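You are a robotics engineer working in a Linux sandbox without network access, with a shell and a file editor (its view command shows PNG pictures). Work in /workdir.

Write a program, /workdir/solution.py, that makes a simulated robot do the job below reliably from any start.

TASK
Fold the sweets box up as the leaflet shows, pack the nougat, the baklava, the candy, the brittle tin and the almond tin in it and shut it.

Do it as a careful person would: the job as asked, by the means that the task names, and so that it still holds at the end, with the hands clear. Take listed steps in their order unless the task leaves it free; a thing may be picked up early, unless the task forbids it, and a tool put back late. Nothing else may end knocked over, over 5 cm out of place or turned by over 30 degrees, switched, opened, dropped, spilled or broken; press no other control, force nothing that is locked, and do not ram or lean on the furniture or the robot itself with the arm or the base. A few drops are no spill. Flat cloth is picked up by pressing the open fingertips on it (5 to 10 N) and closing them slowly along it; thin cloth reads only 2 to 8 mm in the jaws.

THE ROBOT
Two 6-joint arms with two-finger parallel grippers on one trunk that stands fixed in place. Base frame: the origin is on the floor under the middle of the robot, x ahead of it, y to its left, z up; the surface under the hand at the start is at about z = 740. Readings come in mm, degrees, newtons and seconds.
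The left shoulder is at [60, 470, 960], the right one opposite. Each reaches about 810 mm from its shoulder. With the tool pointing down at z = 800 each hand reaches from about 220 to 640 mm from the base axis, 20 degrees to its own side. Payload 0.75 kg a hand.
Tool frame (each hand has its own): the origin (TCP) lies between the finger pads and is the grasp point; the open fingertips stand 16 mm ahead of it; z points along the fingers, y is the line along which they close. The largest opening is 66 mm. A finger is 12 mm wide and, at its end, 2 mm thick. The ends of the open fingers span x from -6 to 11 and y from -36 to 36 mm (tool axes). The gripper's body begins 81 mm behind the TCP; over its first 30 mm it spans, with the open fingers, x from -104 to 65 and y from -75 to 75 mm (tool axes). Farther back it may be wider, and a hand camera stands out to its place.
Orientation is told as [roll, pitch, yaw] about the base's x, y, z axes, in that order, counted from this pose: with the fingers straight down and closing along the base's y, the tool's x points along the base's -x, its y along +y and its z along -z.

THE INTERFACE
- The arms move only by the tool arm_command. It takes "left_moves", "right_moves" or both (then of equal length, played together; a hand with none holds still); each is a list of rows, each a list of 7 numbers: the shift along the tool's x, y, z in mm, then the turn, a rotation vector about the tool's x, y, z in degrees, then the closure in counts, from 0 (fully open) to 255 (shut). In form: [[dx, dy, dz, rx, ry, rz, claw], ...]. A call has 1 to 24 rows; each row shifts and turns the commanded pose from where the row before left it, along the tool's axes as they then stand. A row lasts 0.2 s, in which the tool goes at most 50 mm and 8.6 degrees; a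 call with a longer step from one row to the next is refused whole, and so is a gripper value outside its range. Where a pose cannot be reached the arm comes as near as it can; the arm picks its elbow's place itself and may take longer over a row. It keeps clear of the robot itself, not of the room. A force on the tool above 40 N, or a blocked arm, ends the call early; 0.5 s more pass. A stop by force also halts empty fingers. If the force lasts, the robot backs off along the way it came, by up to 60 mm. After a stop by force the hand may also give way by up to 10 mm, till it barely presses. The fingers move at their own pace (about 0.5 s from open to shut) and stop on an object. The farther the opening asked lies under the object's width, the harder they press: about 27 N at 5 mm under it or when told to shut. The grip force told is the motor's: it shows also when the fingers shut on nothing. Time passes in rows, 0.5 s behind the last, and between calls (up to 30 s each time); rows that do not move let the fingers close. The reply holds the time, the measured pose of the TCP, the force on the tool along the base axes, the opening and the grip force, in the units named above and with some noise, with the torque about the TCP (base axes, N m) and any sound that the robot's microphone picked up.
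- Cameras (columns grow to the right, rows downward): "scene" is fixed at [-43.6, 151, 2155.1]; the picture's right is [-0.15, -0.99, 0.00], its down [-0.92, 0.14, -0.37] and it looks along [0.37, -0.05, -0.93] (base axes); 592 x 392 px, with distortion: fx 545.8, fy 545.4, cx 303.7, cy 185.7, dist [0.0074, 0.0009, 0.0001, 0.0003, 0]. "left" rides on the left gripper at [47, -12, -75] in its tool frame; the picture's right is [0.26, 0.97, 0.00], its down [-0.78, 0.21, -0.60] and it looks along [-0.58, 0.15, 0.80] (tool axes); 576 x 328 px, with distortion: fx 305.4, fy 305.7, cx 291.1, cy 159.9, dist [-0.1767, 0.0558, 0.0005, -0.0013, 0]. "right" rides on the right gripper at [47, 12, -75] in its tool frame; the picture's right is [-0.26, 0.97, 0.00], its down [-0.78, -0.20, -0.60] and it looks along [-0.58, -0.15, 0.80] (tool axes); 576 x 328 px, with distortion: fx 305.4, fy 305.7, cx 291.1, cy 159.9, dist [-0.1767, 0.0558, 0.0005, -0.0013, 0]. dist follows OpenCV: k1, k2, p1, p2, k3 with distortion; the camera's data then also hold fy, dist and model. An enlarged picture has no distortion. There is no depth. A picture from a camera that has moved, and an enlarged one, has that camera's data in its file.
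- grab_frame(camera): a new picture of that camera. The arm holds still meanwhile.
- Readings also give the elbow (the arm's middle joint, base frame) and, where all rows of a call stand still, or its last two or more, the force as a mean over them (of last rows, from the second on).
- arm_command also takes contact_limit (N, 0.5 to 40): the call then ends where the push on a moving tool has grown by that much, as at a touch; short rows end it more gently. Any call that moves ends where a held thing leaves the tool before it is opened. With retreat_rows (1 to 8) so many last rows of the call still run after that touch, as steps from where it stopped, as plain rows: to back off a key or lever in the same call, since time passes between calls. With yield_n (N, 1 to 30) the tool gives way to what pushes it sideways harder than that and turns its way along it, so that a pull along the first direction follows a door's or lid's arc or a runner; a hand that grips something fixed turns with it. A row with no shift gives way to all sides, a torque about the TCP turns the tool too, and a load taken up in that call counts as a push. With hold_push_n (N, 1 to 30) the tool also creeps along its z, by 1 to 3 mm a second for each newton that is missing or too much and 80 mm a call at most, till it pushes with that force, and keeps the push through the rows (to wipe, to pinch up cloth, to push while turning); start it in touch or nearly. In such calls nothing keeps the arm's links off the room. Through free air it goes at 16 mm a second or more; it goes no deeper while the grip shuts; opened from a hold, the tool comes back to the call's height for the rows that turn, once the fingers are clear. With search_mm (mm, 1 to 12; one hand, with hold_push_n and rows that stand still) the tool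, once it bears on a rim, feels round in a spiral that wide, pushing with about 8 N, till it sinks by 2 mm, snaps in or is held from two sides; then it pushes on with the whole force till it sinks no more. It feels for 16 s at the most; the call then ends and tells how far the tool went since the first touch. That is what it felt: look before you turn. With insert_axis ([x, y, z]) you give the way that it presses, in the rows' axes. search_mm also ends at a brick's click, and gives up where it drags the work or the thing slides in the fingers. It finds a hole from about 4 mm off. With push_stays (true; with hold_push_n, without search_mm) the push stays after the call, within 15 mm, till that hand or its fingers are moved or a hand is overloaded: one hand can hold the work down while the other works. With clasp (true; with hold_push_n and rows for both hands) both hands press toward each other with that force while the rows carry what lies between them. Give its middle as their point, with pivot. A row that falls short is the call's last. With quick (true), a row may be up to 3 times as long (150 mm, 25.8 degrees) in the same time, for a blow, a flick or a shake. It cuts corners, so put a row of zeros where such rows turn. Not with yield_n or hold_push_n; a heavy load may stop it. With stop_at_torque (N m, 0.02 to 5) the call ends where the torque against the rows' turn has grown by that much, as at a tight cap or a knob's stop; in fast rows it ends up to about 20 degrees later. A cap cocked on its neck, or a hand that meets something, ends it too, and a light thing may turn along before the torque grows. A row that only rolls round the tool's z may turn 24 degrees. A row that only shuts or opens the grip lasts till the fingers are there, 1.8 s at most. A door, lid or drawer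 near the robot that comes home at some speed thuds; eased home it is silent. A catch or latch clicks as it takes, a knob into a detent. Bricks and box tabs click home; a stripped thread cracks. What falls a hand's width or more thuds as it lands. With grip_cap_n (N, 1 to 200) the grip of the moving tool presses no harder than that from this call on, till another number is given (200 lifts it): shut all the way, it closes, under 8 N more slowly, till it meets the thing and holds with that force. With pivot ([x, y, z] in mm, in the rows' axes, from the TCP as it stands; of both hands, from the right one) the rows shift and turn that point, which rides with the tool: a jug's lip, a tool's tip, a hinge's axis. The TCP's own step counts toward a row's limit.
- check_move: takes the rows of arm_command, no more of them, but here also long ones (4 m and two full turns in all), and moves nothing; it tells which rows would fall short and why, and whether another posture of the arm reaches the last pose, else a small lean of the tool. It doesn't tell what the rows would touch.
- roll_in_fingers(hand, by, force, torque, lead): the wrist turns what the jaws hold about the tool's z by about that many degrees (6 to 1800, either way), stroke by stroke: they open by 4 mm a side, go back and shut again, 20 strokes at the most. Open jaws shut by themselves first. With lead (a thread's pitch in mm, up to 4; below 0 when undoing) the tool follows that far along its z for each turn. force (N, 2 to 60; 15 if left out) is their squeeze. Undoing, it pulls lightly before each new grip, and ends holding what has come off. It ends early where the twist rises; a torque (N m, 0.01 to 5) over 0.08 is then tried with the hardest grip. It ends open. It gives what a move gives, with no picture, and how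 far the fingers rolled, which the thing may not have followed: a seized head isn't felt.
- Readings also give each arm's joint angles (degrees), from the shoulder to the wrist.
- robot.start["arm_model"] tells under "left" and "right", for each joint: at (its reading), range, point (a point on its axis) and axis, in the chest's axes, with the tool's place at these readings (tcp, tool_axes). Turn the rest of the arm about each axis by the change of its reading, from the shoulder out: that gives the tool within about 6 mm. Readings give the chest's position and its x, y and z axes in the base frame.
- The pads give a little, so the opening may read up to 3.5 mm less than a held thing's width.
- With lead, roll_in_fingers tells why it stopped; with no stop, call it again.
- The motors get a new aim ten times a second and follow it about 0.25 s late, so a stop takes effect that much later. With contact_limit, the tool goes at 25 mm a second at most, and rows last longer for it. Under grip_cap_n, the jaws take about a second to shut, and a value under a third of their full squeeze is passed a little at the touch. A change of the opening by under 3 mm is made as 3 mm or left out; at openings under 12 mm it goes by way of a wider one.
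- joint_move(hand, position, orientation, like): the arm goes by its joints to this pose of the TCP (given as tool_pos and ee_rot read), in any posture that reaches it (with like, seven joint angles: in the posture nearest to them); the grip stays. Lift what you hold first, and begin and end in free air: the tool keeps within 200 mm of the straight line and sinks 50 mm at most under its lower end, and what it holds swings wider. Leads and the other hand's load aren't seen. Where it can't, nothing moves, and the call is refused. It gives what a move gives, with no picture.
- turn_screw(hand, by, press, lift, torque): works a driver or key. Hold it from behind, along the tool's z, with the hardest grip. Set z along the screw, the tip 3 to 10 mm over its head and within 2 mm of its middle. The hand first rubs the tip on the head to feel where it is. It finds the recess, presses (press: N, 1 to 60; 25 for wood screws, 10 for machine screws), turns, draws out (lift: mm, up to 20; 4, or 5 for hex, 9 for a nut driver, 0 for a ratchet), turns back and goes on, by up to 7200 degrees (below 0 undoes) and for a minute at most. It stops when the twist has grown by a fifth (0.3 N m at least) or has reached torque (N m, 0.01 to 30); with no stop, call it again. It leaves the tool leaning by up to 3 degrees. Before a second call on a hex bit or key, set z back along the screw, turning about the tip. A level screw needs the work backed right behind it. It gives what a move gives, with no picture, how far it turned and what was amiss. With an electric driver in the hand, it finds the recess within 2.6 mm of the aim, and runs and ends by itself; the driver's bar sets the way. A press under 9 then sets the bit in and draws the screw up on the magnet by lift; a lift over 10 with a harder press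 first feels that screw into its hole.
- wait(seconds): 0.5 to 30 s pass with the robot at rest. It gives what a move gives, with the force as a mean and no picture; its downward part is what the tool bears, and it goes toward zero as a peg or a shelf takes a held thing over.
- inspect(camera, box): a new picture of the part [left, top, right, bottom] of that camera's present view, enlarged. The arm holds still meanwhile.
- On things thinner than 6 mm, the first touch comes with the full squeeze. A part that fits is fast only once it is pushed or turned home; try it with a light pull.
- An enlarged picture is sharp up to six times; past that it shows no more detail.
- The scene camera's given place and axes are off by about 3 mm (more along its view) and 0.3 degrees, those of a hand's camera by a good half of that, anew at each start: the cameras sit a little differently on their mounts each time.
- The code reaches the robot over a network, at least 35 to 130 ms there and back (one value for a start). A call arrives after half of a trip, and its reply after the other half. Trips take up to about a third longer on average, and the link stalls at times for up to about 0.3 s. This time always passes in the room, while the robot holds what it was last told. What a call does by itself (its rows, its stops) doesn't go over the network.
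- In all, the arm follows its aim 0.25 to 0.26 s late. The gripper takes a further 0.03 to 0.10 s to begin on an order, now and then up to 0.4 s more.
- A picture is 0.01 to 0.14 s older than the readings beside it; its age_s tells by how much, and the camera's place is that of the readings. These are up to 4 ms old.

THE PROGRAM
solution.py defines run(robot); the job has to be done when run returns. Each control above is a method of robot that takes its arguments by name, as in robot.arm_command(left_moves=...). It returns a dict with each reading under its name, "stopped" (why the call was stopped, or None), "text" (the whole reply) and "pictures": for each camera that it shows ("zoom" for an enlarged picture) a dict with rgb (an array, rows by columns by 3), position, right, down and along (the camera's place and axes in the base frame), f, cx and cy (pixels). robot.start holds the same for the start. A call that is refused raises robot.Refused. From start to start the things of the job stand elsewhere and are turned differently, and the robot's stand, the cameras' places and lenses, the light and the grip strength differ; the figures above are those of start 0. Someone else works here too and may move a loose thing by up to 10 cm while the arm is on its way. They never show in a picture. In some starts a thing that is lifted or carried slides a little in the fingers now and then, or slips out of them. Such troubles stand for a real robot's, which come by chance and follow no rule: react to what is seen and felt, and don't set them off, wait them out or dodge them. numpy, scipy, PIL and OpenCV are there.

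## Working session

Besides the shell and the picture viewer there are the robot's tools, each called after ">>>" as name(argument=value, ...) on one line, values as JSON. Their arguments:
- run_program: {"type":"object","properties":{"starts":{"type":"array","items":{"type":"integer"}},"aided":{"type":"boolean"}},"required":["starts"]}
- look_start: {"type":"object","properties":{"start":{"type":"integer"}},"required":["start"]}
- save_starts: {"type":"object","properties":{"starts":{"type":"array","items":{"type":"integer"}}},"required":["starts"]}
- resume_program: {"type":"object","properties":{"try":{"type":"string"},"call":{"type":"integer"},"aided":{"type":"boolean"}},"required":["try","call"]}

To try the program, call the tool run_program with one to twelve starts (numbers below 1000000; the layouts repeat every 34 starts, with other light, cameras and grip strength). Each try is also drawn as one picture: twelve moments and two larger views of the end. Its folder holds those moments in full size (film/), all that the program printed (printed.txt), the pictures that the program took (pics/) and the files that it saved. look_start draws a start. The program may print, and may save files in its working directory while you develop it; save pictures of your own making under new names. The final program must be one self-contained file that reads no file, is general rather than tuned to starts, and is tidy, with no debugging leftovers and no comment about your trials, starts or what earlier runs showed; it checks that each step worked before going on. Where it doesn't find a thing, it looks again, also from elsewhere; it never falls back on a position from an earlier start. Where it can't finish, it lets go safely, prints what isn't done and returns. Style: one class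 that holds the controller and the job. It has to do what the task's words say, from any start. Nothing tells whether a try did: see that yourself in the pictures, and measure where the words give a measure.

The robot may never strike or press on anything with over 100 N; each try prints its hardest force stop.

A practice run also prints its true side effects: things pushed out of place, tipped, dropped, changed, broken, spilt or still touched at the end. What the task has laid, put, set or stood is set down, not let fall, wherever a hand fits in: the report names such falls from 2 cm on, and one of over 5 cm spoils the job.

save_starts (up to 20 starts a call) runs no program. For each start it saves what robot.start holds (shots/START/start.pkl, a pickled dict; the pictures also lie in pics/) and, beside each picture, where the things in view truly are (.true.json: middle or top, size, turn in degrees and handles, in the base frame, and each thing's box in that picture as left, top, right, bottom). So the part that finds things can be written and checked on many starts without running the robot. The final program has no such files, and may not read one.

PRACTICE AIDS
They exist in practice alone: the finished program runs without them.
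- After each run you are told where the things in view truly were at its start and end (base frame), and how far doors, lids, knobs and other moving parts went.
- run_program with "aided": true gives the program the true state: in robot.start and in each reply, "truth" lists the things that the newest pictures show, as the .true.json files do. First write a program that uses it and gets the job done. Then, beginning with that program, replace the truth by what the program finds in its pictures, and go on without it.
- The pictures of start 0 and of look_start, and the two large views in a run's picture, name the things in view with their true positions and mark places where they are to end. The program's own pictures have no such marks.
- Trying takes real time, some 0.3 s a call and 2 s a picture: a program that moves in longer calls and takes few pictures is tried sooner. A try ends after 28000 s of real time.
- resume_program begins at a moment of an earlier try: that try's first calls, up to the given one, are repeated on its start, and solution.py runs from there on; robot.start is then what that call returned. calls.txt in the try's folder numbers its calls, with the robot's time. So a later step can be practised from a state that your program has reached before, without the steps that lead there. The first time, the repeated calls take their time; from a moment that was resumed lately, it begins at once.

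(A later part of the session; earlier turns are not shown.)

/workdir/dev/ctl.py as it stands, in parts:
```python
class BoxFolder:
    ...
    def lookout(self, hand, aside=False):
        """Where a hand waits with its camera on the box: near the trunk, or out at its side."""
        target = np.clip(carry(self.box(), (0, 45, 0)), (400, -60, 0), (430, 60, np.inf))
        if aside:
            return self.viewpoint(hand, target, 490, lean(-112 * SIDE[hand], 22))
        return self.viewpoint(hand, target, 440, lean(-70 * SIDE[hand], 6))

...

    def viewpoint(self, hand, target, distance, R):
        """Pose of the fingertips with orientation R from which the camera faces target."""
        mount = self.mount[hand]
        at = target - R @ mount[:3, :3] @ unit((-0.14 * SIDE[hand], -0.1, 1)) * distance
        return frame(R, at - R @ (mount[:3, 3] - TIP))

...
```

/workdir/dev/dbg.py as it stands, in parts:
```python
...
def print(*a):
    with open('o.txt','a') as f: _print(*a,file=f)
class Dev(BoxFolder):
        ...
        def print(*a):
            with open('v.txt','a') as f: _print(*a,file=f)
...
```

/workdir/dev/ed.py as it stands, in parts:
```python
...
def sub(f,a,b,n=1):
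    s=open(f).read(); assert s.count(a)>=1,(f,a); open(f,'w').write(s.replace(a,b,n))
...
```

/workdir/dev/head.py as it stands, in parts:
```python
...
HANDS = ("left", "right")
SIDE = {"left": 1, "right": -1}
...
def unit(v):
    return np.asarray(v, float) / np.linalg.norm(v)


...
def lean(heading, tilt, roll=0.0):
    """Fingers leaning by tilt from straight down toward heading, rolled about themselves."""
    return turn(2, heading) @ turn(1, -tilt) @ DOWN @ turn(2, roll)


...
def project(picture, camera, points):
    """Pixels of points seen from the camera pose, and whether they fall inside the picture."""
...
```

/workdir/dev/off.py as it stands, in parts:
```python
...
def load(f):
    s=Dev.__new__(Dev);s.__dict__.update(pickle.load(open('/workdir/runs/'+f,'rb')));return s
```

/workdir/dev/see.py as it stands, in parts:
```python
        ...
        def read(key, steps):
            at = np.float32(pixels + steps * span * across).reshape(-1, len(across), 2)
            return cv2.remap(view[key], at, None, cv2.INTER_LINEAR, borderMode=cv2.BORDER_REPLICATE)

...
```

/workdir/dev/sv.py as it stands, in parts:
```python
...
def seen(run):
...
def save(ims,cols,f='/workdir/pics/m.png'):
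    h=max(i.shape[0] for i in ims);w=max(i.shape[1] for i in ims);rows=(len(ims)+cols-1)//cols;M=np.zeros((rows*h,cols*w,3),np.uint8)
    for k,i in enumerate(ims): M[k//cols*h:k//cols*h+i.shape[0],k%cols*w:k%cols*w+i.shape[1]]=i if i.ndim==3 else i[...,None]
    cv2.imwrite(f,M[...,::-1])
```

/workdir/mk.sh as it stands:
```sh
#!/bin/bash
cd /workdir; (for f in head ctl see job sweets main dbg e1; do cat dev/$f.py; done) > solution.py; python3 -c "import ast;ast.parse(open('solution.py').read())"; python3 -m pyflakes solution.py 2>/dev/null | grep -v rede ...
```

```bash
cd /workdir; sed -n 243,266p dev/job.py; cat dev/sweets.py dev/main.py dev/dbg.py
```

```text
        self.move(hand, pose(x, z, level, width), force=(*force, -finger * width / 2), opening=height - 12, grip=16, rest=4)
        width = self.width(hand)
        x = carry(inverse(C) @ self.pose(hand), (0, -finger * width / 2, 0))[0]
        self.rep(f'shut x {x:.1f} z {z:.1f} p {-force[2]:.0f} g {self.reply[hand+"_finger_force"]}', hand)
        if width < height * cos(self.folds[name]) - 4:
            raise Failed(f"the fingers slid on the {title(name)}")
        self.goal[hand] = pose(x, z, level, width)
        self.move(hand, pose(x, z, level + roll, width), force=(*force, -finger * width / 2), step=6, rest=1)
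        self.rep(f'roll {np.degrees(np.arccos(-self.pose(hand)[2,2])):.1f}', hand)
        if self.width(hand) > height - 9:
            self.call("wait", seconds=7)
            self.folds[name] = 25.0
        x = carry(inverse(C) @ self.pose(hand), (0, -finger * self.width(hand) / 2, 0))[0]
        self.move(hand, pose(x, z, level + roll - 7, OPEN), force=(0, 0, -press / 3, -finger * OPEN / 2),
                  opening=OPEN, rest=1)
        self.move(hand, *(pose(x - 2, z + up, level + roll / 3, OPEN) for up in (6, 60)), grip=200)

    @staticmethod
    def bend_step(name, height, C, out, tilt, finger, angle):
        """One finger's inner face behind a panel that stands at angle."""
        along, normal = np.array([cos(angle), 0, sin(angle)]), np.array([sin(angle), 0, -cos(angle)])
        out = np.interp(angle, (40, 100), (out, min(out, 5)))
        up = along if angle > 84 - out else np.array([sin(out + 6), 0, cos(out + 6)])
        tip = height * along + CARD / 2 * (normal + UP) - BITE * up

    # ------------------------------------------------------------------ the sweets

    def grips(self, name, place, tilt, turns, things):
        """Ways to have the fingers on a sweet at a place, as (merit, pose), best first."""
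        sweet, found = SWEETS[name], []
        height = (CARD if self.in_box(place) else 0) + 7 + 4.5 * abs(sin(tilt))
        for yaw in range(0, 360, 15) if sweet.round else turns:
            R = turn(2, yaw) @ turn(0, tilt) @ axes(-UP, (1, 0, 0))
            M = on_table(place) @ frame(R, R[:, 2] * (6, 6, 0) + height * UP)
            poses = [M, M @ frame(p=(0, 0, -30)), M @ frame(p=(0, 0, -65))]
            slack = self.slack(sweet.hand, poses + [frame(p=22 * UP) @ M])
            if slack > 1.5:
                opening = sweet.size[yaw // 90 % 2] + (5 if self.in_box(place) else 10)
                room = min(self.room(hand_balls(sweet.hand, X, opening), things) for X in poses)
                roll = abs(self.solve(sweet.hand, M)[5])
                found.append((min(2 * slack, 2 * room, 16) + min(room, 30) / 10 - roll / 100, M, opening))
        return sorted(found, key=lambda o: -o[0])

    def in_box(self, place):
        return abs(carry(inverse(self.box()), (*place[:2], TABLE))).max() < 84

    def transfer_plan(self, name, goal, turns):
        """The best way to take a sweet to a goal, as (merit, pose at the pick, pose at the goal, opening)."""
        things, best = self.standing(self.folds) + self.lying(name), (-np.inf, None, None, None)
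        for tilt, across in product((0, 10, -10, 18, -18, 26, -26, 34, -34), turns):
            picks, drops = (self.grips(name, p, tilt, (across, across + 180), things) for p in (self.sweets[name], goal))
            if picks and drops:
                merit = min(picks[0][0], drops[0][0]) - abs(tilt) / 8 + across / 45
                best = max(best, (merit, picks[0][1], drops[0][1], drops[0][2]), key=lambda b: b[0])
        return best

    def free_spots(self, name, zone):
        """Places on the bare table, clear of the zone and the other sweets, nearest first."""
        hand = SWEETS[name].hand
        bare = cv2.distanceTransform(self.bare, cv2.DIST_L2, 5) * GRID[1]
        spots = [np.array([x, y * SIDE[hand]], float) for x in range(300, 600, 25) for y in range(250, 560, 25)]
        spots = [p for p in spots if bare[int(p[0] / GRID[1]), int((p[1] + 750) / GRID[1])] > 55
                 and cv2.pointPolygonTest(zone, tuple(p), True) < -85
                 and all(np.linalg.norm(p - q[:2]) > 95 for n, q in self.sweets.items() if n != name)]
        return sorted(spots, key=lambda p: np.linalg.norm(p - self.sweets[name][:2]) + abs(p[0] - 440))

    def zone(self, places):
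        """The ground that the flat blank covers at the places."""
        rim = np.array([e[1] for e in self.edges])
        return cv2.convexHull(np.float32(np.vstack([carry(on_table(p), rim)[:, :2] for p in places])))

    def set_aside(self, name, zone):
        """Move a sweet to a free spot, turned so that it is easy to pack."""
        for spot in self.free_spots(name, zone)[:6]:
            if self.transfer_plan(name, (*spot, 90), (0, 90))[0] > 4:
                return self.transfer(name, np.r_[spot, 90], (0, 90))
        raise Failed(f"there is no place to put the {name} aside")

    def transfer(self, name, goal, turns):
        """Pick a sweet up and set it down at a goal."""
        hand = SWEETS[name].hand
        self.examine(name)
        merit, pick, drop, opening = self.transfer_plan(name, goal, turns)
        print('transfer', name, round(merit, 1), pick is not None and pick[:3, 2], drop is not None and drop[:3, 2])  #dev
        if merit < -2:
            raise Failed(f"the {name} cannot be reached")
        wide = opening if self.in_box(self.sweets[name]) else OPEN
        self.travel(hand, pick @ frame(p=(0, 0, -45)), wide, lowest=60)
        self.move(hand, pick @ frame(p=(0, 0, -20)), step=12)
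        self.settle(hand)
        self.move(hand, pick, step=6)
        self.move(hand, opening=0, grip=6, rest=6)
        self.rep(f'grip {self.reply[hand + "_finger_force"]}', hand)
        if self.width(hand) < 25:
            raise Failed(f"the fingers missed the {name}")
        self.move(hand, frame(p=12 * UP) @ pick, pick @ frame(p=(0, 0, -40)), step=10)
        above = frame(p=8 * UP) @ drop @ frame(p=(0, 0, -60 if self.in_box(goal) else -25))
        self.travel(hand, above, 0, lowest=45, load=name)
        if self.width(hand) < 25:
            raise Failed(f"the {name} slipped out")
        self.move(hand, frame(p=22 * UP) @ drop, step=10)
        self.settle(hand)
        self.move(hand, drop, step=5)
        self.move(hand, drop, force=-2 * UP)
        self.rep('set', hand)
        self.move(hand, opening=opening, force=-1 * UP, grip=200, rest=1)
        self.sweets[name] = np.array(goal, float)
        self.move(hand, frame(p=15 * UP) @ drop, above, step=10)

    # ------------------------------------------------------------------ the job

    def attempt(self, action, *arguments, moved=()):
        """Try an action, come clear whatever happens, and look at what has become of the box."""
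        try:
            action(*arguments)
        except (Failed, self.robot.Refused) as trouble:
            print("Trouble:", trouble)
            self.withdraw()
        self.observe(moved)

    def station(self, middle):
        """The place, square between the arms, that has the box's y = middle in front of the trunk."""
        lid = np.sign(cos(self.place[2]))
        x = max(402 if middle else 385, self.near_edge + 92)
        return np.array([x, -middle * lid, self.place[2] - wrap(self.place[2] - 90 + 90 * lid)])

    def make_room(self):
        """Move the sweets out of the way and slide the blank square between the arms."""
        self.find_sweets()
        for _ in range(12):
            station = self.station(75)
            zone = self.zone(np.linspace(self.place, station, 5))
            near = [n for n, p in self.sweets.items() if cv2.pointPolygonTest(zone, tuple(p[:2]), True) > -68]
            if near:
                self.attempt(self.set_aside, near[0], zone)
                self.find_sweets()
            elif (abs(self.place - station) > (6, 14, 4)).any():
                self.attempt(self.drag, station)
            else:
                return
        raise Failed("the blank could not be slid into place")

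    def centre_box(self):
        for _ in range(3):
            if (abs(self.place - self.station(0)) > (14, 18, 180)).any():
                self.attempt(self.drag, np.r_[self.station(0)[:2], self.place[2]])

    def start_fold(self, name, height, middle, enough):
        for trim in (0, 0, 1, -1, 2, -2):
            if self.folds[name] < enough:
                self.attempt(self.pinch, name, height, middle, trim, moved=[name])
        if self.folds[name] < enough:
            raise Failed(f"the {title(name)} did not come off the table")

    def fold(self, name, goal, enough, action):
        """Bend a panel to goal, and farther each time, till it stays at enough."""
        for _ in range(4):
            before = self.folds[name]
            if before >= enough:
                return
            self.attempt(action, goal, moved=[name])
            if self.folds[name] > enough - 20:
                goal = min(152, goal + (enough + 4 - self.folds[name]) / 0.62)
        if self.folds[name] < enough - 6:
            raise Failed(f"the {title(name)} does not stay up")

    def fold_up(self, name, height, middle, goal, enough):
        self.start_fold(name, height, middle, 16)
        self.fold(name, goal, enough, partial(self.bend, name, height, middle))
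        self.mark(title(name).replace(' ', '_'))

    def fold_sides(self):
        for side in (1, -1):
            self.fold_up(("side", side), 50, 0, 140, 80)

    def fold_front(self):
        self.start_fold("inner", 49, 0, 12)
        for side in (1, -1):
            self.fold(("front ear", side), 136, 76, partial(self.tuck, ("front ear", side)))
        self.mark('ears')
        for _ in range(3):
            if not self.locked():
                self.attempt(self.roll_over, moved=["front"])
        if not self.locked():
            raise Failed("the front wall did not lock")

    def locked(self):
        return self.folds["front"] > 84 and self.folds["rim"] + self.folds["inner"] > 165

    def fold_back(self):
        for side in (1, -1):
            self.fold(("back ear", side), 140, 76, partial(self.tuck, ("back ear", side)))
        self.mark('bears')
        for side in (1, -1):
            self.fold_up(("wing", side), 42, 228, 141, 86)
        self.fold_up("flap", 42, 0, 128, 70)
        for _ in range(5):
            if self.folds["back"] > 36:
                self.mark('back')
                return
            self.attempt(self.raise_back if self.folds["back"] > 18 else self.lift_lid, moved=["back"])
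        if self.folds["back"] < 18:
            raise Failed("the back wall did not come up")

    def slot(self, name):
        """A sweet's place in the box: in one of two rows, the one on its own hand's side."""
        sweet = SWEETS[name]
        row = 2.5 + (37.5 if sweet.round else 23.5) * SIDE[sweet.hand] * np.sign(cos(self.place[2]))
        return np.r_[carry(self.box(), (sweet.slot, row, 0))[:2], self.place[2] + 90]

    def stow(self, name):
        if self.transfer_plan(name, self.slot(name), (0,))[0] > 2 or self.in_box(self.sweets[name]):
            self.transfer(name, self.slot(name), (0,))
        else:
            self.set_aside(name, self.zone([self.place]))

    def pack(self):
        for name in SWEETS:
            for _ in range(5):
                self.centre_box()
                self.find_sweets()
                if np.linalg.norm((self.sweets[name] - self.slot(name))[:2]) < 7:
                    break
                self.attempt(self.stow, name)
            else:
                raise Failed(f"the {name} is not in its place")
        self.mark('packed')

    def close(self):
        for _ in range(4):
            self.attempt(self.shut, moved=["back"])
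            if self.folds["back"] + self.folds["lid"] > 176:
                return
        raise Failed("the lid does not stay shut")

    def work(self, first=0):
        steps = [("finding the blank", self.calibrate), ("laying it square", self.make_room),
                 ("the side walls", self.fold_sides), ("the front wall", self.fold_front),
                 ("the back wall and the lid", self.fold_back), ("packing", self.pack), ("shutting", self.close)]
        for i, (_, step) in enumerate(steps):
            if i < first: continue  #dev
            try:
                step()
                self.mark(f'step{i + 1}')
            except (Failed, self.robot.Refused) as trouble:
                print(f"Stopped, because {trouble}. Not done: {', '.join(what for what, _ in steps[i:])}.")
                with suppress(Failed, self.robot.Refused):
                    self.withdraw()
                    self.stand_by()
                return
        print("The box is folded, packed and shut.")


import pickle,os,time
np.set_printoptions(precision=1,suppress=True,linewidth=220)
SHORT={'left side':('side',-1),'right side':('side',1),'left front ear':('front ear',-1),'right front ear':('front ear',1),'left back ear':('back ear',-1),'right back ear':('back ear',1),'left lid wing':('wing',-1),'right lid wing':('wing',1),'front wall':'front','wall top':'rim','inner wall':'inner','back wall':'back','lid':'lid','lid flap':'flap'}
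_print=print;T0=time.time()
def print(*a):
    with open('o.txt','a') as f: _print(*a,file=f)
class Dev(BoxFolder):
    def __init__(s,robot,state=None):
        s.log=[];s.tr={};s.ncall=0
        if state:
            s.__dict__.update(pickle.load(open('/workdir/runs/'+state,'rb')));s.robot=robot;s.log=[];s.views=[];s.fresh={}
            if 'left_tool_pos' in robot.start: s.reply=robot.start
        else: BoxFolder.__init__(s,robot)
        s.note(robot.start)
    def note(s,r):
        s.now={t['name']:t for t in r.get('truth') or []};s.tr.update(s.now);s.piv={**getattr(s,'piv',{}),**s.now};s.fresh={**getattr(s,'fresh',{}),**s.angles()}
    def call(s,control,**k):
        r=BoxFolder.call(s,control,**k);s.ncall+=1;s.note(r)
        s.log.append((control,k,{a:b for a,b in r.items() if a!='pictures'},{h:s.goal[h].copy() for h in HANDS},s.place.copy(),dict(s.folds)))
        return r
    def mark(s,name):
        pickle.dump({k:v for k,v in s.__dict__.items() if k not in('robot','log','reply','views')}|{'reply':{a:b for a,b in s.reply.items() if a!='pictures'}},open(name+'.pkl','wb'));print('MARK',name,'call',s.ncall,'t',s.reply['clock'],'real',int(time.time()-T0))
    def angles(s):
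        return {SHORT[n[11:]]:t['now'] for n,t in s.now.items() if 'now' in t}
    def rep(s,tag,h=None):
        b=s.tr.get('sweets box',{});o=''
        if h: o=f"tip {carry(inverse(s.box()),s.pose(h)[:3,3])} e {s.box()[:3,:3].T@(s.pose(h)[:3,3]-s.goal[h][:3,3])} F {s.box()[:3,:3].T@s.reply[h+'_contact_force']} w {s.reply[h+'_gripper_width']}"
        nm=lambda k:k if isinstance(k,str) else k[0].replace('front ','f').replace('back ','b')+'+-'[k[1]<0]
        snd=[l for l in s.reply['text'].split('\n') if 'sound' in l or 'hear' in l or 'click' in l]
        print(s.ncall,tag,o,'|',*[int(v) for v in b.get('centre',[])],b.get('yaw'),b.get('tilt') or '',' '.join(f'{nm(k)}={v:.1f}' for k,v in s.angles().items() if abs(v)>.6),*snd)
    def say(s,*a):
        global print
        p=print
        def print(*a):
            with open('v.txt','a') as f: _print(*a,file=f)
        s.rep(*a);print=p
    def finish(s):
        pickle.dump(s.log,open('log.pkl','wb'));s.mark('end')
    def zoom(s,cam,p,half):
        return s.close_up(cam,carry(s.box(),p)+half*np.r_[np.eye(3),-np.eye(3)])
    def keep(s,kind,**k):
        k['views']=[{a:b for a,b in v.items() if a not in('red','blue','tone','card','clear')} for v in k['views']]
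        for v in k['views']: v['rgb']=cv2.imencode('.png',v['rgb'])[1]
        with open('seen.pkl','ab') as f: pickle.dump(dict(k,kind=kind,call=s.ncall,errors=s.errors,mount=s.mount,near=s.near_edge,far=s.far_edge),f)
    def observe(s,moved=()):
        before=s.place.copy(),dict(s.folds);s.fresh={};s.piv={};t=time.time()
        try: BoxFolder.observe(s,moved)
        finally:
            mine=s.place.copy(),dict(s.folds)
            if s.fresh: s.folds={**s.folds,**s.fresh};truth_place(s)
            true=s.place.copy(),dict(s.folds);s.place,s.folds=mine
            nm=lambda k:k if isinstance(k,str) else k[0].replace('front ','f').replace('back ','b')+'+-'[k[1]<0]
            print(s.ncall,'SEE',s.place,'err',s.place-true[0],' '.join(f"{nm(k)}={v:.0f}"+(f"({true[1][k]:.0f})" if k in s.fresh else '') for k,v in s.folds.items() if abs(v-before[1][k])>3 or k in moved or abs(v-true[1][k])>3))
            s.keep('box',views=s.views,before=before,moved=moved,place=true[0],folds=true[1],known=list(s.fresh),sweets=dict(s.sweets),mine=mine,true={n:s.piv[n] for n in SWEETS if n in s.piv})
    def truths(s):
        for n in SWEETS:
            if n in s.tr: s.sweets[n]=np.r_[s.tr[n]['centre'][:2],s.tr[n]['yaw']]
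    def find_sweets(s):
        if not TRUTH: return BoxFolder.find_sweets(s)
        views=[s.look('scene')];views[0]['hands']={h:s.balls(h) for h in HANDS};s.truths()
        s.keep('sweets',views=views,sweets=dict(s.sweets),place=s.place.copy(),folds=dict(s.folds))
        print('sweets',{n[:3]:s.tr[n]['centre']+[s.tr[n]['yaw'],s.tr[n]['tilt']] for n in s.sweets})
    def examine(s,name):
        if not TRUTH: return BoxFolder.examine(s,name)
        h=SWEETS[name].hand
        M=max((s.viewpoint(h,np.r_[s.sweets[name][:2],TABLE+15],190,lean(a,t)) for a in range(0,360,20) for t in(0,15)),
              key=lambda M:min(s.slack(h,[M]),10,s.room(hand_balls(h,M,66),s.standing(s.folds))/2)-abs(s.solve(h,M)[5])/30)
        s.travel(h,M,OPEN);s.move(h,rest=1)
        views=[s.look(h)];views[0]['hands']={h:s.balls(h) for h in HANDS};s.truths()
        s.keep('sweet',views=views,name=name,sweets=dict(s.sweets),place=s.place.copy(),folds=dict(s.folds))
def run(robot):
    s=Dev(robot,STATE)
    try: exp(s)
    except Exception:
        import traceback;print(traceback.format_exc()[-900:])
    finally: s.finish()
PIV={'front':(0,-84),'rim':(0,-134),'inner':(0,-140.8),'back':(0,84),'lid':(0,134.2),'flap':(0,292.2)}
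for _s in(1,-1): PIV.update({('side',_s):(84*_s,0),('front ear',_s):(109.7*_s,-80.8),('back ear',_s):(109.7*_s,80.8),('wing',_s):(79.6*_s,213.4)})
def truth_place(s):
    s.now=s.piv;F=panel_frames(s.folds);A=[(0,0)];P=[s.now['sweets box']['centre'][:2]] if 'sweets box' in s.now else []
    if not P: A=[]
    known=s.angles()
    for n,t in s.now.items():
        if 'pivot' in t:
            k=SHORT[n[11:]];p=PANELS[k][0];ok=True
            while p!='floor': ok&=p in known;p=PANELS[p][0]
            if ok: A.append(carry(F[PANELS[k][0]],(*PIV[k],1.5))[:2]);P.append(t['pivot'][:2])
    A=np.array(A,float);P=np.array(P,float)
    if len(A)<3: print('few truth');return
    a,p=A-A.mean(0),P-P.mean(0);yaw=np.degrees(np.arctan2((a[:,0]*p[:,1]-a[:,1]*p[:,0]).sum(),(a*p).sum()))
    s.place=np.r_[(P-A@turn(2,yaw)[:2,:2].T).mean(0),s.place[2]+wrap(yaw-s.place[2])]
```

```bash
cd /workdir; cat dev/sv.py dev/vt.py dev/off.py dev/mock.py last.sh dev/ed.py; cat /tmp/o0.txt | tail -40; ls runs | tail -12
```

```text
# offline: the pictures of seen.pkl with their truth
exec(open('/workdir/dev/off.py').read())
import glob
def seen(run):
    fh=open(f'/workdir/runs/{run}/seen.pkl','rb');out=[]
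    log=pickle.load(open(f'/workdir/runs/{run}/log.pkl','rb'))
    while True:
        try: d=pickle.load(fh)
        except EOFError: break
        for v in d['views']: v['rgb']=cv2.imdecode(v['rgb'],-1)
        out.append(d)
    return out
def state(run,d):
    s=load(run+'/end.pkl');s.errors=d['errors'];s.mount=d['mount'];s.place=d['place'].copy();s.folds=dict(d['folds']);s.sweets=dict(d['sweets']);return s
def draw(s,v,folds=None,scale=1,col=(255,0,0),im=None):
    im=cv2.resize(v['rgb'],None,fx=scale,fy=scale,interpolation=cv2.INTER_CUBIC) if im is None else im;C=s.camera(v)
    for n,F in panel_frames(folds or s.folds).items():
        o=np.array(PANELS[n][3],float);px=project(v,C,carry(s.box()@F,np.c_[o,0*o[:,0]+3]))[0]
        cv2.polylines(im,[np.int32(((px+.5)*scale-.5)*16)],True,col,1,cv2.LINE_AA,4)
    return im
def save(ims,cols,f='/workdir/pics/m.png'):
    h=max(i.shape[0] for i in ims);w=max(i.shape[1] for i in ims);rows=(len(ims)+cols-1)//cols;M=np.zeros((rows*h,cols*w,3),np.uint8)
    for k,i in enumerate(ims): M[k//cols*h:k//cols*h+i.shape[0],k%cols*w:k%cols*w+i.shape[1]]=i if i.ndim==3 else i[...,None]
    cv2.imwrite(f,M[...,::-1])
exec(open('/workdir/dev/sv.py').read())
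nm=lambda k:k if isinstance(k,str) else k[0].replace('front ','f').replace('back ','b')+'+-'[k[1]<0]
def test(run,show=(),only=None,crop=True):
    prev=None;ims=[];out=[]
    for i,d in enumerate(seen(run)):
        if d['kind']!='box': continue
        s=state(run,d);s.place,s.folds=d['before'][0].copy(),dict(d['before'][1])
        if prev:
            for k in s.folds:
                if s.folds[k]==prev[1][k]: s.folds[k]=prev[0][k]
        if only and i not in only: continue
        t=time.time();views=[s.prepare(v) for v in d['views']];L=[]
        globals()['print']=lambda *a:L.append(a[0].split()[-1])
        try: s.locate(views,d['moved'])
        except Failed: L.append('LOST')
        globals()['print']=_print
        prev=(dict(s.folds),d['mine'][1]);bad=' '.join(f"{nm(k)}={v:.0f}({d['folds'][k]:.0f})" for k,v in s.folds.items() if k in d['known'] and abs(v-d['folds'][k])>2.5)
        out.append(f"{i}:{'/'.join(L)}"+(f" [{bad}]" if bad else ''))
        if i in show:
            for v in views:
                im=draw(s,v,scale=2);px=project(v,s.camera(v),carry(s.box(),(0,0,0)))[0]*2;x,y=np.int32(np.clip(px-(300,200),0,(1152-600,650-400)));ims.append(im[y:y+400,x:x+600] if crop else draw(s,v))
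    if ims: save(ims,2)
    print(run,*out)
if __name__=='__main__':
    for a in sys.argv[1:]:
        r,*sh=a.split(',');test(r,show=list(map(int,sh)),crop=False)
# offline: load a marked state without a robot
import sys,time
exec(open('/workdir/solution.py').read())
print=_print
def load(f):
    s=Dev.__new__(Dev);s.__dict__.update(pickle.load(open('/workdir/runs/'+f,'rb')));return s
exec(open('/workdir/dev/off.py').read())
import json
class R:
    class Refused(Exception): pass
class Mock(Dev):
    def call(s,control,**k): s.ncall+=1;s.heard='click, click';return s.reply
    def rep(s,*a): pass
    say=rep
    def mark(s,n): pass
    def put(s,h,M,w):
        X=arm_chain(h,s.solve(h,M))[0];s.reply[h+'_tool_pos']=X[:3,3];s.reply[h+'_ee_rot']=Rotation.from_matrix(X[:3,:3]@DOWN).as_euler('xyz',degrees=True)
        s.reply[h+'_gripper_width']=w;s.reply[h+'_contact_force']=[0,0,21]
    def follow(s,grip=None,**paths):
        for h,p in paths.items():
            rows=s.rows_along(h,p);s.claw[h]=rows[-1][6];s.rows+=len(rows)
            for M,o,f in p:
                r=room_between(hand_balls(h,M,o),s.balls(OTHER[h]))
                if r<6 and len(paths)==1: print('  hands close',round(r,1),sys._getframe(1).f_code.co_name,sys._getframe(2).f_code.co_name);break
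            s.goal[h],s.push[h]=p[-1][0],np.array(p[-1][2],float);s.command[h]=s.aim_for(h,s.solve(h,s.goal[h]),0,(0,0,0))
            if grip: s.cap=grip
            s.put(h,s.goal[h],p[-1][1] or {13:54,6:50,5:9,12:9,3:9}.get(s.cap,0))
    def observe(s,moved=()): s.stand_by();s.step_aside()
    def find_sweets(s): pass
    def examine(s,n): pass
    def anchor(s): s.adrift=False
    def calibrate(s): pass
def make(k,near=None):
    r=R();r.start=pickle.load(open(f'/workdir/shots/{k}/start.pkl','rb'));s=Mock(r);s.reply=dict(s.reply);s.rows=0;s.cap=200
    T={}
    for c in ('scene','left','right'):
        T.update({t['name']:t for t in json.load(open(f'/workdir/shots/{k}/pics/000_{c}.true.json'))['things']})
    b=T['sweets box'];s.place=np.r_[b['centre'][:2],b['yaw']]
    s.sweets={n:np.r_[T[n]['centre'][:2],T[n]['yaw']] if n in T else np.array([450,SIDE[SWEETS[n].hand]*(560-20*i),0.]) for i,n in enumerate(SWEETS)}
    s.near_edge=near or min(300,s.place[0]-135);s.far_edge=max(625,s.near_edge+365);s.bare=np.zeros((300,300),np.uint8);s.bare[int(s.near_edge/5):170,25:275]=1
    return s
if __name__=='__main__':
  for a in sys.argv[1:]:
    k,*n=map(int,a.split(','));s=make(k,*n);t=time.time();print('==',k,s.place,s.near_edge);s.work();print('rows',s.rows,'cpu',round(time.time()-t))
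#!/bin/bash
# last.sh 'grep pattern' [width] [run] : short logs of the newest runs
cd /workdir; n=${3:-$(ls runs | sed 's/_.*//' | sort | tail -1)_*}; for d in runs/$n; do echo == $d; grep -E "${1:-.}" $d/o.txt | sed -E 's/ +/ /g; s/\[ /[/g; s/\. / /g; s/\.\]/]/g' | cut -c1-${2:-150}; done; date
import re
def sub(f,a,b,n=1):
    s=open(f).read(); assert s.count(a)>=1,(f,a); open(f,'w').write(s.replace(a,b,n))
def between(f,a,b,new):
    s=open(f).read(); i=s.index(a); j=s.index(b,i); open(f,'w').write(s[:i]+new+s[j:])
053_start7 2:0.89 4:0.24/0.94 5:0.94 6:0.94 7:0.93 8:0.91 9:0.91 10:0.91 11:0.89 12:0.89 13:0.80 14:0.81 15:0.75 16:0.75 17:0.77 18:0.79 19:0.09/0.50 [rim=10(28) inner=87(71) back=0(-3) fear+=79(85) side-=85(87)]
053_start14 2:0.94 4:0.95 5:0.96 6:0.95 7:0.83 [bear+=-0(-18)] 8:0.82 [bear+=-1(-18)] 9:0.82 [bear+=-1(-18)] 10:0.82 [bear+=-1(-18)] 11:0.82 [bear+=-1(-18)] 12:0.82 [bear+=-2(-18)] 13:0.83 [bear+=-2(-18)]
053_start18 2:0.69 5:0.73 [bear+=-6(0)] 7:0.85 8:0.87 9:0.86 10:0.78 11:0.78 12:0.78 13:0.74 14:0.75 15:0.76 16:0.75 17:0.76 18:0.27/0.66 [rim=15(41) inner=101(75) side+=86(90) side-=82(79)] 19:0.64 [rim=15(41) inner=101(71)] 20:0.64 [rim=17(41) inner=100(74)]
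050_start14
050_start18
050_start21
050_start3
050_start7
051_start0
052_start0
053_start0
053_start11
053_start14
053_start18
053_start7
```

View /workdir/start0/pics/000_scene.png

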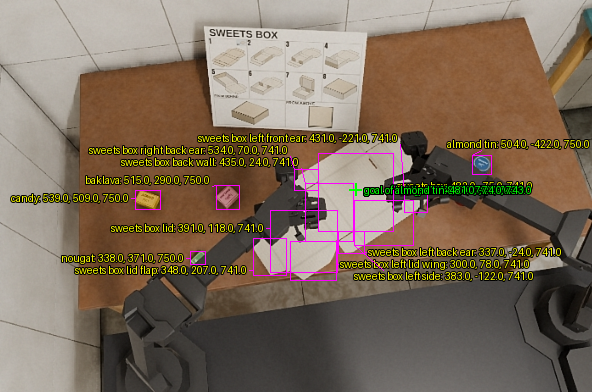

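```bash
cd /workdir; sed -E 's/ +/ /g; s/\[ /[/g; s/\. / /g; s/\.\]/]/g' runs/053_start0/o.txt | grep -v -E "share|^sweets|down x|shut x" | cut -c1-210 | tail -60
```

```text
pinch left side ('right', -25, 0, -1) 14.8
218 roll 39.5 tip [-99.6 -28.6 10.8] e [-0.1 -3.6 -9.7] F [1.5 2.4 6.1] w 18.9 | 396 -82 741 0.0 side-=8.6 side+=95.2 fear+=-42.7
 doubt ('front ear', 1) 8 48
 doubt ('back ear', 1) 7 39
230 SEE [424.3 -69.9 1.2] err [-0.6 3.1 0.2] fear+=-12(-43) bear+=2(-43) side-=9(8)
pinch left side ('right', 0, -10, -1) 13.8
239 roll 40.4 tip [-103.3 -0.5 20.4] e [-2.8 -0.5 -1 ] F [-4 -1.6 18.5] w 45.5 | 423 -74 741 1.0 side-=50.9 side+=95.0 fear+=-42.6
 doubt ('front ear', 1) 3 41
 doubt ('back ear', 1) 8 41
251 SEE [424.7 -70 1.2] err [-0.7 3 0.2] fear+=-16(-43) bear+=1(-43) side-=25(26)
plan left side 16.5 [18 5.5] left [0.5 -0.2 -0.9] [16.5 -8.6] [-0.2 -41.5 5.6] [-0.2 0.5 -0.8] 40
280 got 145 off 3.6 gain 1.74 tip [-46 16.8 23.1] e [-3.2 1.8 -0.8] F [-9 6.5 11.8] w 22.0 | 425 -73 741 1.0 side-=144.0 fear-=-20.6 bear-=-20.5 side+=95.0 fear+=-42.5
281 dwelt tip [-45.1 16.6 22.5] e [-2.3 1.6 -1.4] F [-8.4 1.9 8.7] w 22.0 | 426 -73 741 1.0 side-=146.3 fear-=-27.9 bear-=-27.9 side+=94.9 fear+=-42.5
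 doubt ('front ear', 1) 3 33
 doubt ('back ear', 1) 8 41
 doubt ('front ear', -1) 13 45
294 SEE [424.3 -70.3 1 ] err [-0.6 2.9 0.1] fear+=-18(-42) bear+=2(-43) side-=87(87) fear-=-13(-13) bear-=-13(-13)
MARK left_side call 294 t 468.4 real 434
MARK step3 call 294 t 468.4 real 434
pinch inner ('right', 0, 0, 1) 16.6
303 roll 39.0 tip [-0.9 -158.4 19.7] e [-0.9 0.9 0.5] F [-1.8 -2.2 20.6] w 49.0 | 425 -75 741 1.0 inner=37.3 rim=7.4 fear-=-13.1 fear+=-42.5 side-=87.0 side+=94.9 bear-=-13.0
 doubt ('front ear', 1) 4 31
 doubt ('back ear', 1) 8 40
 doubt ('side', -1) 12 32
 doubt ('front ear', -1) 15 46
315 SEE [424.6 -71.4 0.9] err [-0.5 2.7 0.2] inner=19(18) fear+=-18(-42) bear+=1(-43)
plan right front ear 5.8 [5.8 0 ] right [0 0 -1] [6.6 -0.4] [3.6 29.3 5.6] [0.6 -0.1 -0.8] 66.0
337 got 137 off 0.4 gain 0.56 tip [49.2 -40.7 11.4] e [0.2 0.4 0.4] F [-4.6 -3.6 0.7] w 9.4 | 425 -74 741 1.0 side+=83.9 fear+=-43.2 side-=86.9 bear-=-13.0 inner=18.5 bear+=-42.6
338 dwelt tip [49.9 -39.1 11.7] e [0.9 1.9 0.7] F [-3.5 -2.9 2 ] w 9.4 | 425 -74 741 1.0 side+=83.9 fear+=-43.2 side-=86.9 bear-=-13.0 bear+=-42.6 inner=18.5
 doubt ('side', 1) 21 95
 doubt ('back ear', 1) 5 31
 doubt ('front ear', -1) 13 46
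351 SEE [423.9 -70.6 0.9] err [-0.3 2.7 0.2] side+=83(84) fear+=81(-43) bear+=-4(-43)
plan left front ear 4.4 [4.4 0 ] right [0 0 -1] [18 -0.4] [-0.1 26.3 5.6] [0 -0.6 -0.8] 66.0
373 got 138 off 2.1 gain 0.58 tip [-50.6 -39.3 12.8] e [-0 1.6 1.8] F [-2.4 -4.2 1.8] w 9.4 | 424 -73 741 1.0 fear-=139.8 side-=87.3 side+=83.9 bear-=-13.0 bear+=-42.6 inner=18.4
374 dwelt tip [-50.1 -37.7 13 ] e [0.4 3.2 2 ] F [-1.9 -2.7 1 ] w 9.4 | 424 -73 741 1.0 fear-=140.2 side-=86.7 side+=83.9 bear-=-13.0 bear+=-42.6 inner=18.4
 doubt ('front ear', 1) 7 76
 doubt ('back ear', 1) 5 33
 doubt ('side', -1) 13 40
387 SEE [422.8 -69.8 0.9] err [-0.4 3.1 0.2] fear+=81(-43) bear+=-4(-43) fear-=78(78)
MARK ears call 387 t 630.3 real 581
plan front 18 [18 11.4] right [-0 0.5 -0.8] [18 -1.3] [-0.1 36.3 5.6] [0 -0.6 -0.8] 66.0
411 got 181 off 1.4 gain 0.76 tip [23.5 -69.3 42.4] e [-1.5 0.9 -1 ] F [-2.4 -0.7 3.7] w 57.0 | 423 -73 741 1.0 rim=13.4 inner=80.6 front=85.5 fear-=88.7 fear+=-52.7 side+=84.1 side-=81.7 bear-=-12.9
418 squeezed [422.8 -69.9 0.9] tip [24.2 -80.5 22.2] e [-0.8 0.4 0 ] F [-4.2 -2.2 2.4] w 8.8 | 424 -72 742 1.0 inner=121.0 front=90.5 rim=57.8 fear-=90.0 fear+=-66.4 side+=84.2 bear-=-12.9 side-=88.5
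presser 10.3 [0.4 -0.4 -0.8]
427 press click, click w 9.4 tip [-67.6 -75.2 53 ] e [-1.2 2.1 -2.5] F [1 -3.2 22.6] w 0.0 | 425 -72 743 1.0 1 inner=101.0 front=90.5 rim=79.4 fear-=90.0 side-=88.8 fear+=-60.5 side+=81.5 bear-=-12.9 heard: cli
 doubt inner 39 102
 doubt ('front ear', 1) 14 38
 doubt ('back ear', 1) 2 21
 doubt ('side', -1) 11 34
 doubt ('front ear', -1) 9 35
 doubt ('back ear', -1) 19 49
 doubt inner 16 67
 doubt ('front ear', 1) 19 49
 doubt ('back ear', 1) 2 21
 doubt ('side', -1) 12 34
 doubt ('front ear', -1) 9 40
442 SEE [424.5 -69.1 0.8] err [-1.4 2.3 -0 ] front=89(90) rim=81(78) inner=97(101) side+=80(82) fear+=82(-57) bear+=-3(-42) side-=88(89) fear-=84(90)
Stopped, because the box cannot be made out Not done: the front wall, the back wall and the lid, packing, shutting.
MARK end call 446 t 745.6 real 704
```

```bash
cd /workdir; python3 dev/vt.py 053_start18,17; for k in 7 11 14 18; do sed -E 's/ +/ /g; s/\[ /[/g; s/\. / /g; s/\.\]/]/g' runs/053_start$k/o.txt | grep -v -E "share|^sweets|down x|shut x|doubt" | cut -c1-200 | tail -9; echo; done
```

```text
053_start18 2:0.69 5:0.73 [bear+=-6(0)] 7:0.85 8:0.87 9:0.86 10:0.78 11:0.78 12:0.78 13:0.74 14:0.75 15:0.76 16:0.75 17:0.76 18:0.27/0.66 [rim=15(41) inner=101(75) side+=86(90) side-=82(79)] 19:0.64 [rim=15(41) inner=101(71)] 20:0.64 [rim=17(41) inner=100(74)]
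405 dwelt tip [-56.2 -37.6 13.2] e [-2.9 0.8 0.5] F [0.8 -0 0.3] w 16.4 | 403 -78 741 0.0 fear-=140.3 side-=86.4 side+=89.2 bear-=-15.7 bear+=-38.2 fear+=77.9
418 SEE [403.6 -76.8 -0.1] err [1.5 0.8 -0.1] inner=23(18) bear+=2(-38) fear-=83(82) bear-=-15(-16)
MARK ears call 418 t 666.3 real 616
plan front 18 [18 11.8] right [0 0.5 -0.8] [18 -1.3] [0 36.3 5.6] [0 -0.6 -0.8] 66.0
445 got 186 off 2.8 gain 0.52 tip [22.6 -68.5 40.3] e [-2.4 1.7 -1.6] F [-2.1 -1.3 3.8] w 56.1 | 402 -78 741 0.0 rim=13.6 inner=82.3 front=87.2 fear+=89.2 fear-=89.2 side+=84.1 side-=84.0 bear-=-15.7
Trouble: stopped in row 8 (right hand): the held thing left the tool; the commanded pose is now the measured one
464 SEE [357.5 -185 35.1] err [1.3 4.7 -6.2] front=95(50) rim=58(28) inner=120(71) back=20(-3) lid=33 fear+=81(85) bear+=0(-38) fear-=81(85)
Stopped, because the box cannot be made out Not done: the front wall, the back wall and the lid, packing, shutting.
MARK end call 468 t 770.7 real 750

351 dwelt tip [-53.5 -37.7 10.7] e [-1.8 3.2 -0.3] F [-1.7 -1.5 1.1] w 10.1 | 391 -75 741 -2.0 fear-=143.5 side-=86.8 side+=92.0 bear+=-42.9 bear-=-26.3 inner=18.8
364 SEE [391.4 -75.8 -1.5] err [0.3 -0.5 -0.1] fear+=79(-43) bear+=-12(-43) side-=85(87) fear-=81(79) bear-=-0(-26) wing-=5(0)
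MARK ears call 364 t 607.4 real 562
plan front 18 [18 12] right [0 0.5 -0.8] [18 -1.3] [0.1 36.3 5.6] [0 -0.6 -0.8] 66.0
392 got 184 off 1.3 gain 0.72 tip [24.2 -69.5 40.9] e [-0.8 0.6 -1.4] F [-1.7 -0.9 3.8] w 58.0 | 391 -75 741 -1.0 rim=13.6 inner=83.5 front=85.6 fear-=88.9 fear+=-52.6 side+=84.1 side-=83.8 bear+=-42.
Trouble: stopped in row 9 (right hand): the held thing left the tool; the commanded pose is now the measured one
411 SEE [287.7 -183.1 28.3] err [-37.5 3.3 -7.7] front=52(51) rim=7(25) inner=56(72) lid=1(-10) side+=91(79) fear+=78(-43) bear+=-10(-42) fear-=80(85)
Stopped, because the box cannot be made out Not done: the front wall, the back wall and the lid, packing, shutting.
MARK end call 415 t 715.3 real 690

186 SEE [426.8 66.5 177.5] err [-2.1 -1.5 -0 ] bear+=-0(-18) side-=1
Trouble: there is no room to pinch the left side
195 SEE [426.9 66.4 177.4] err [-1.9 -1.5 -0 ] bear+=-1(-18) side-=0
Trouble: there is no room to pinch the left side
204 SEE [426.9 66.5 177.4] err [-1.9 -1.4 -0 ] bear+=-1(-18) side-=1
Trouble: there is no room to pinch the left side
213 SEE [427 66.5 177.5] err [-1.9 -1.5 -0 ] bear+=-1(-18) side-=1
Stopped, because the left side did not come off the table Not done: the side walls, the front wall, the back wall and the lid, packing, shutting.
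MARK end call 217 t 337.2 real 291

447 SEE [373.9 10.1 179.4] err [0.7 -5.7 0.2] front=54(52) rim=15(41) inner=101(75) side+=86(90) side-=82(79) fear-=86(-39) bear-=2(-41)
plan front 15.6 [18 12] left [-0 -0.6 -0.8] [15.6 -0.3] [0 16.8 6.2] [0 0.7 -0.7] 66.0
Trouble: stopped in row 2 (left hand): the force on the tool passed its limit at 41 N (the readings are from after the stop); the commanded pose is now the measured one
477 SEE [373.9 9.4 179.2] err [0.6 0.3 0.1] front=47(47) rim=15(41) inner=101(71) fear-=86(-39) bear-=2(-41)
plan front 15.6 [18 12] left [-0 -0.6 -0.8] [15.6 -0.3] [0 16.8 6.2] [0 0.7 -0.7] 66.0
Trouble: stopped in row 2 (left hand): the force on the tool passed its limit at 40 N (the readings are from after the stop); the commanded pose is now the measured one
506 SEE [374 9.5 179 ] err [0.6 0.6 0.1] front=43(42) rim=13(41) inner=105(74) fear-=82(-39) bear-=2(-41)
Stopped, because the front wall did not lock Not done: the front wall, the back wall and the lid, packing, shutting.
MARK end call 510 t 880.5 real 809
```

View /workdir/pics/m.png

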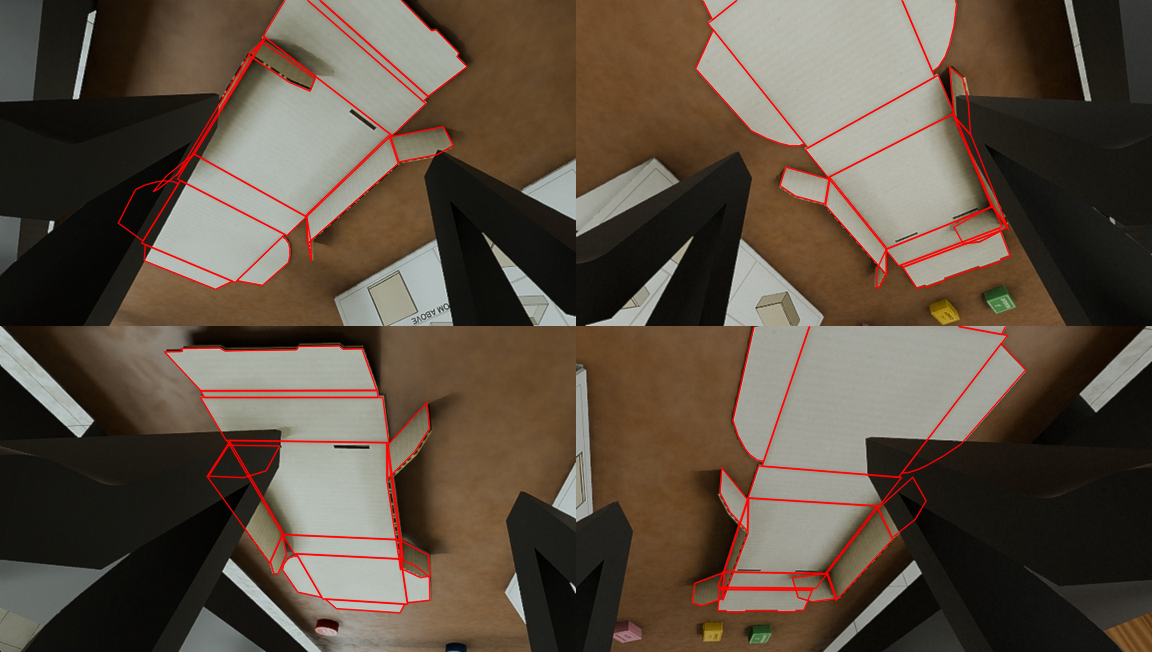

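```bash
cd /workdir; cat > /tmp/a.py <<'E'
exec(open('/workdir/dev/sv.py').read())
r=pickle.load(open('/workdir/shots/0/start.pkl','rb'))
ims=[np.array(r['pictures'][h]['rgb']) for h in HANDS]
for im,h in zip(ims,HANDS):
    p=r['pictures'][h]
    for x in np.arange(-.8,.81,.2):
        for y in np.arange(-.4,.41,.2):
            px=project(p,np.eye(4),np.array([x,y,1])*100)[0];cv2.circle(im,tuple(np.int32(px)),2,(255,0,0) if abs(x)+abs(y)>.01 else (0,0,255),-1)
save(ims,2)
E
python3 /tmp/a.py
```

```text
(no output)
```

View /workdir/pics/m.png

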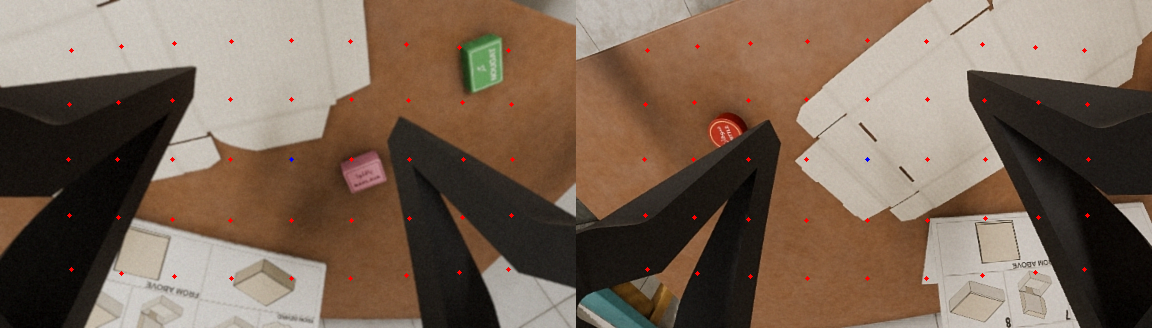

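```bash
cd /workdir; cat > /tmp/e.py <<'E'
exec(open('dev/ed.py').read())
sub('dev/ctl.py','''            return self.viewpoint(hand, target, 490, lean(-112 * SIDE[hand], 22))
        return self.viewpoint(hand, target, 440, lean(-70 * SIDE[hand], 6))''','''            return self.viewpoint(hand, target, 490, lean(-112 * SIDE[hand], 22), 0.05)
        return self.viewpoint(hand, target, 440, lean(-70 * SIDE[hand], 6), -0.09)''')
sub('dev/ctl.py','def viewpoint(self, hand, target, distance, R):','def viewpoint(self, hand, target, distance, R, aside=0.0):')
sub('dev/ctl.py','unit((-0.14 * SIDE[hand], -0.1, 1))','unit((aside * SIDE[hand], -0.1, 1))')
E
python3 /tmp/e.py; ./mk.sh; cat > /tmp/a.py <<'E'
exec(open('/workdir/dev/sv.py').read())
ims=[];cnt={}
for f in sorted(glob.glob('/workdir/runs/05*/seen.pkl')):
    run=f.split('/')[-2]
    try: S=seen(run)
    except Exception as e: print(run,e);continue
    for d in S:
        cnt[d['kind']]=cnt.get(d['kind'],0)+1
        if d['kind']=='sweet': ims.append(d['views'][0]['rgb'][30:250,140:430]);print(run,d['name'],d['sweets'][d['name']])
print(cnt);save(ims[:16],4)
E
python3 /tmp/a.py
```

```text
050_start14 brittle tin [ 460. -336. -134.]
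050_start18 nougat [288. 317.  46.]
050_start18 candy [442. 332.   8.]
050_start21 nougat [ 440.  313. -135.]
050_start21 brittle tin [ 577. -354.    4.]
050_start7 candy [440. 248.   5.]
053_start0 baklava [515. 290. 128.]
053_start11 almond tin [ 353. -310.   44.]
053_start14 brittle tin [ 460. -336. -134.]
053_start18 nougat [288. 317.  46.]
053_start18 candy [442. 332.   8.]
053_start7 candy [440. 248.   5.]
{'sweets': 23, 'box': 148, 'sweet': 12}
```

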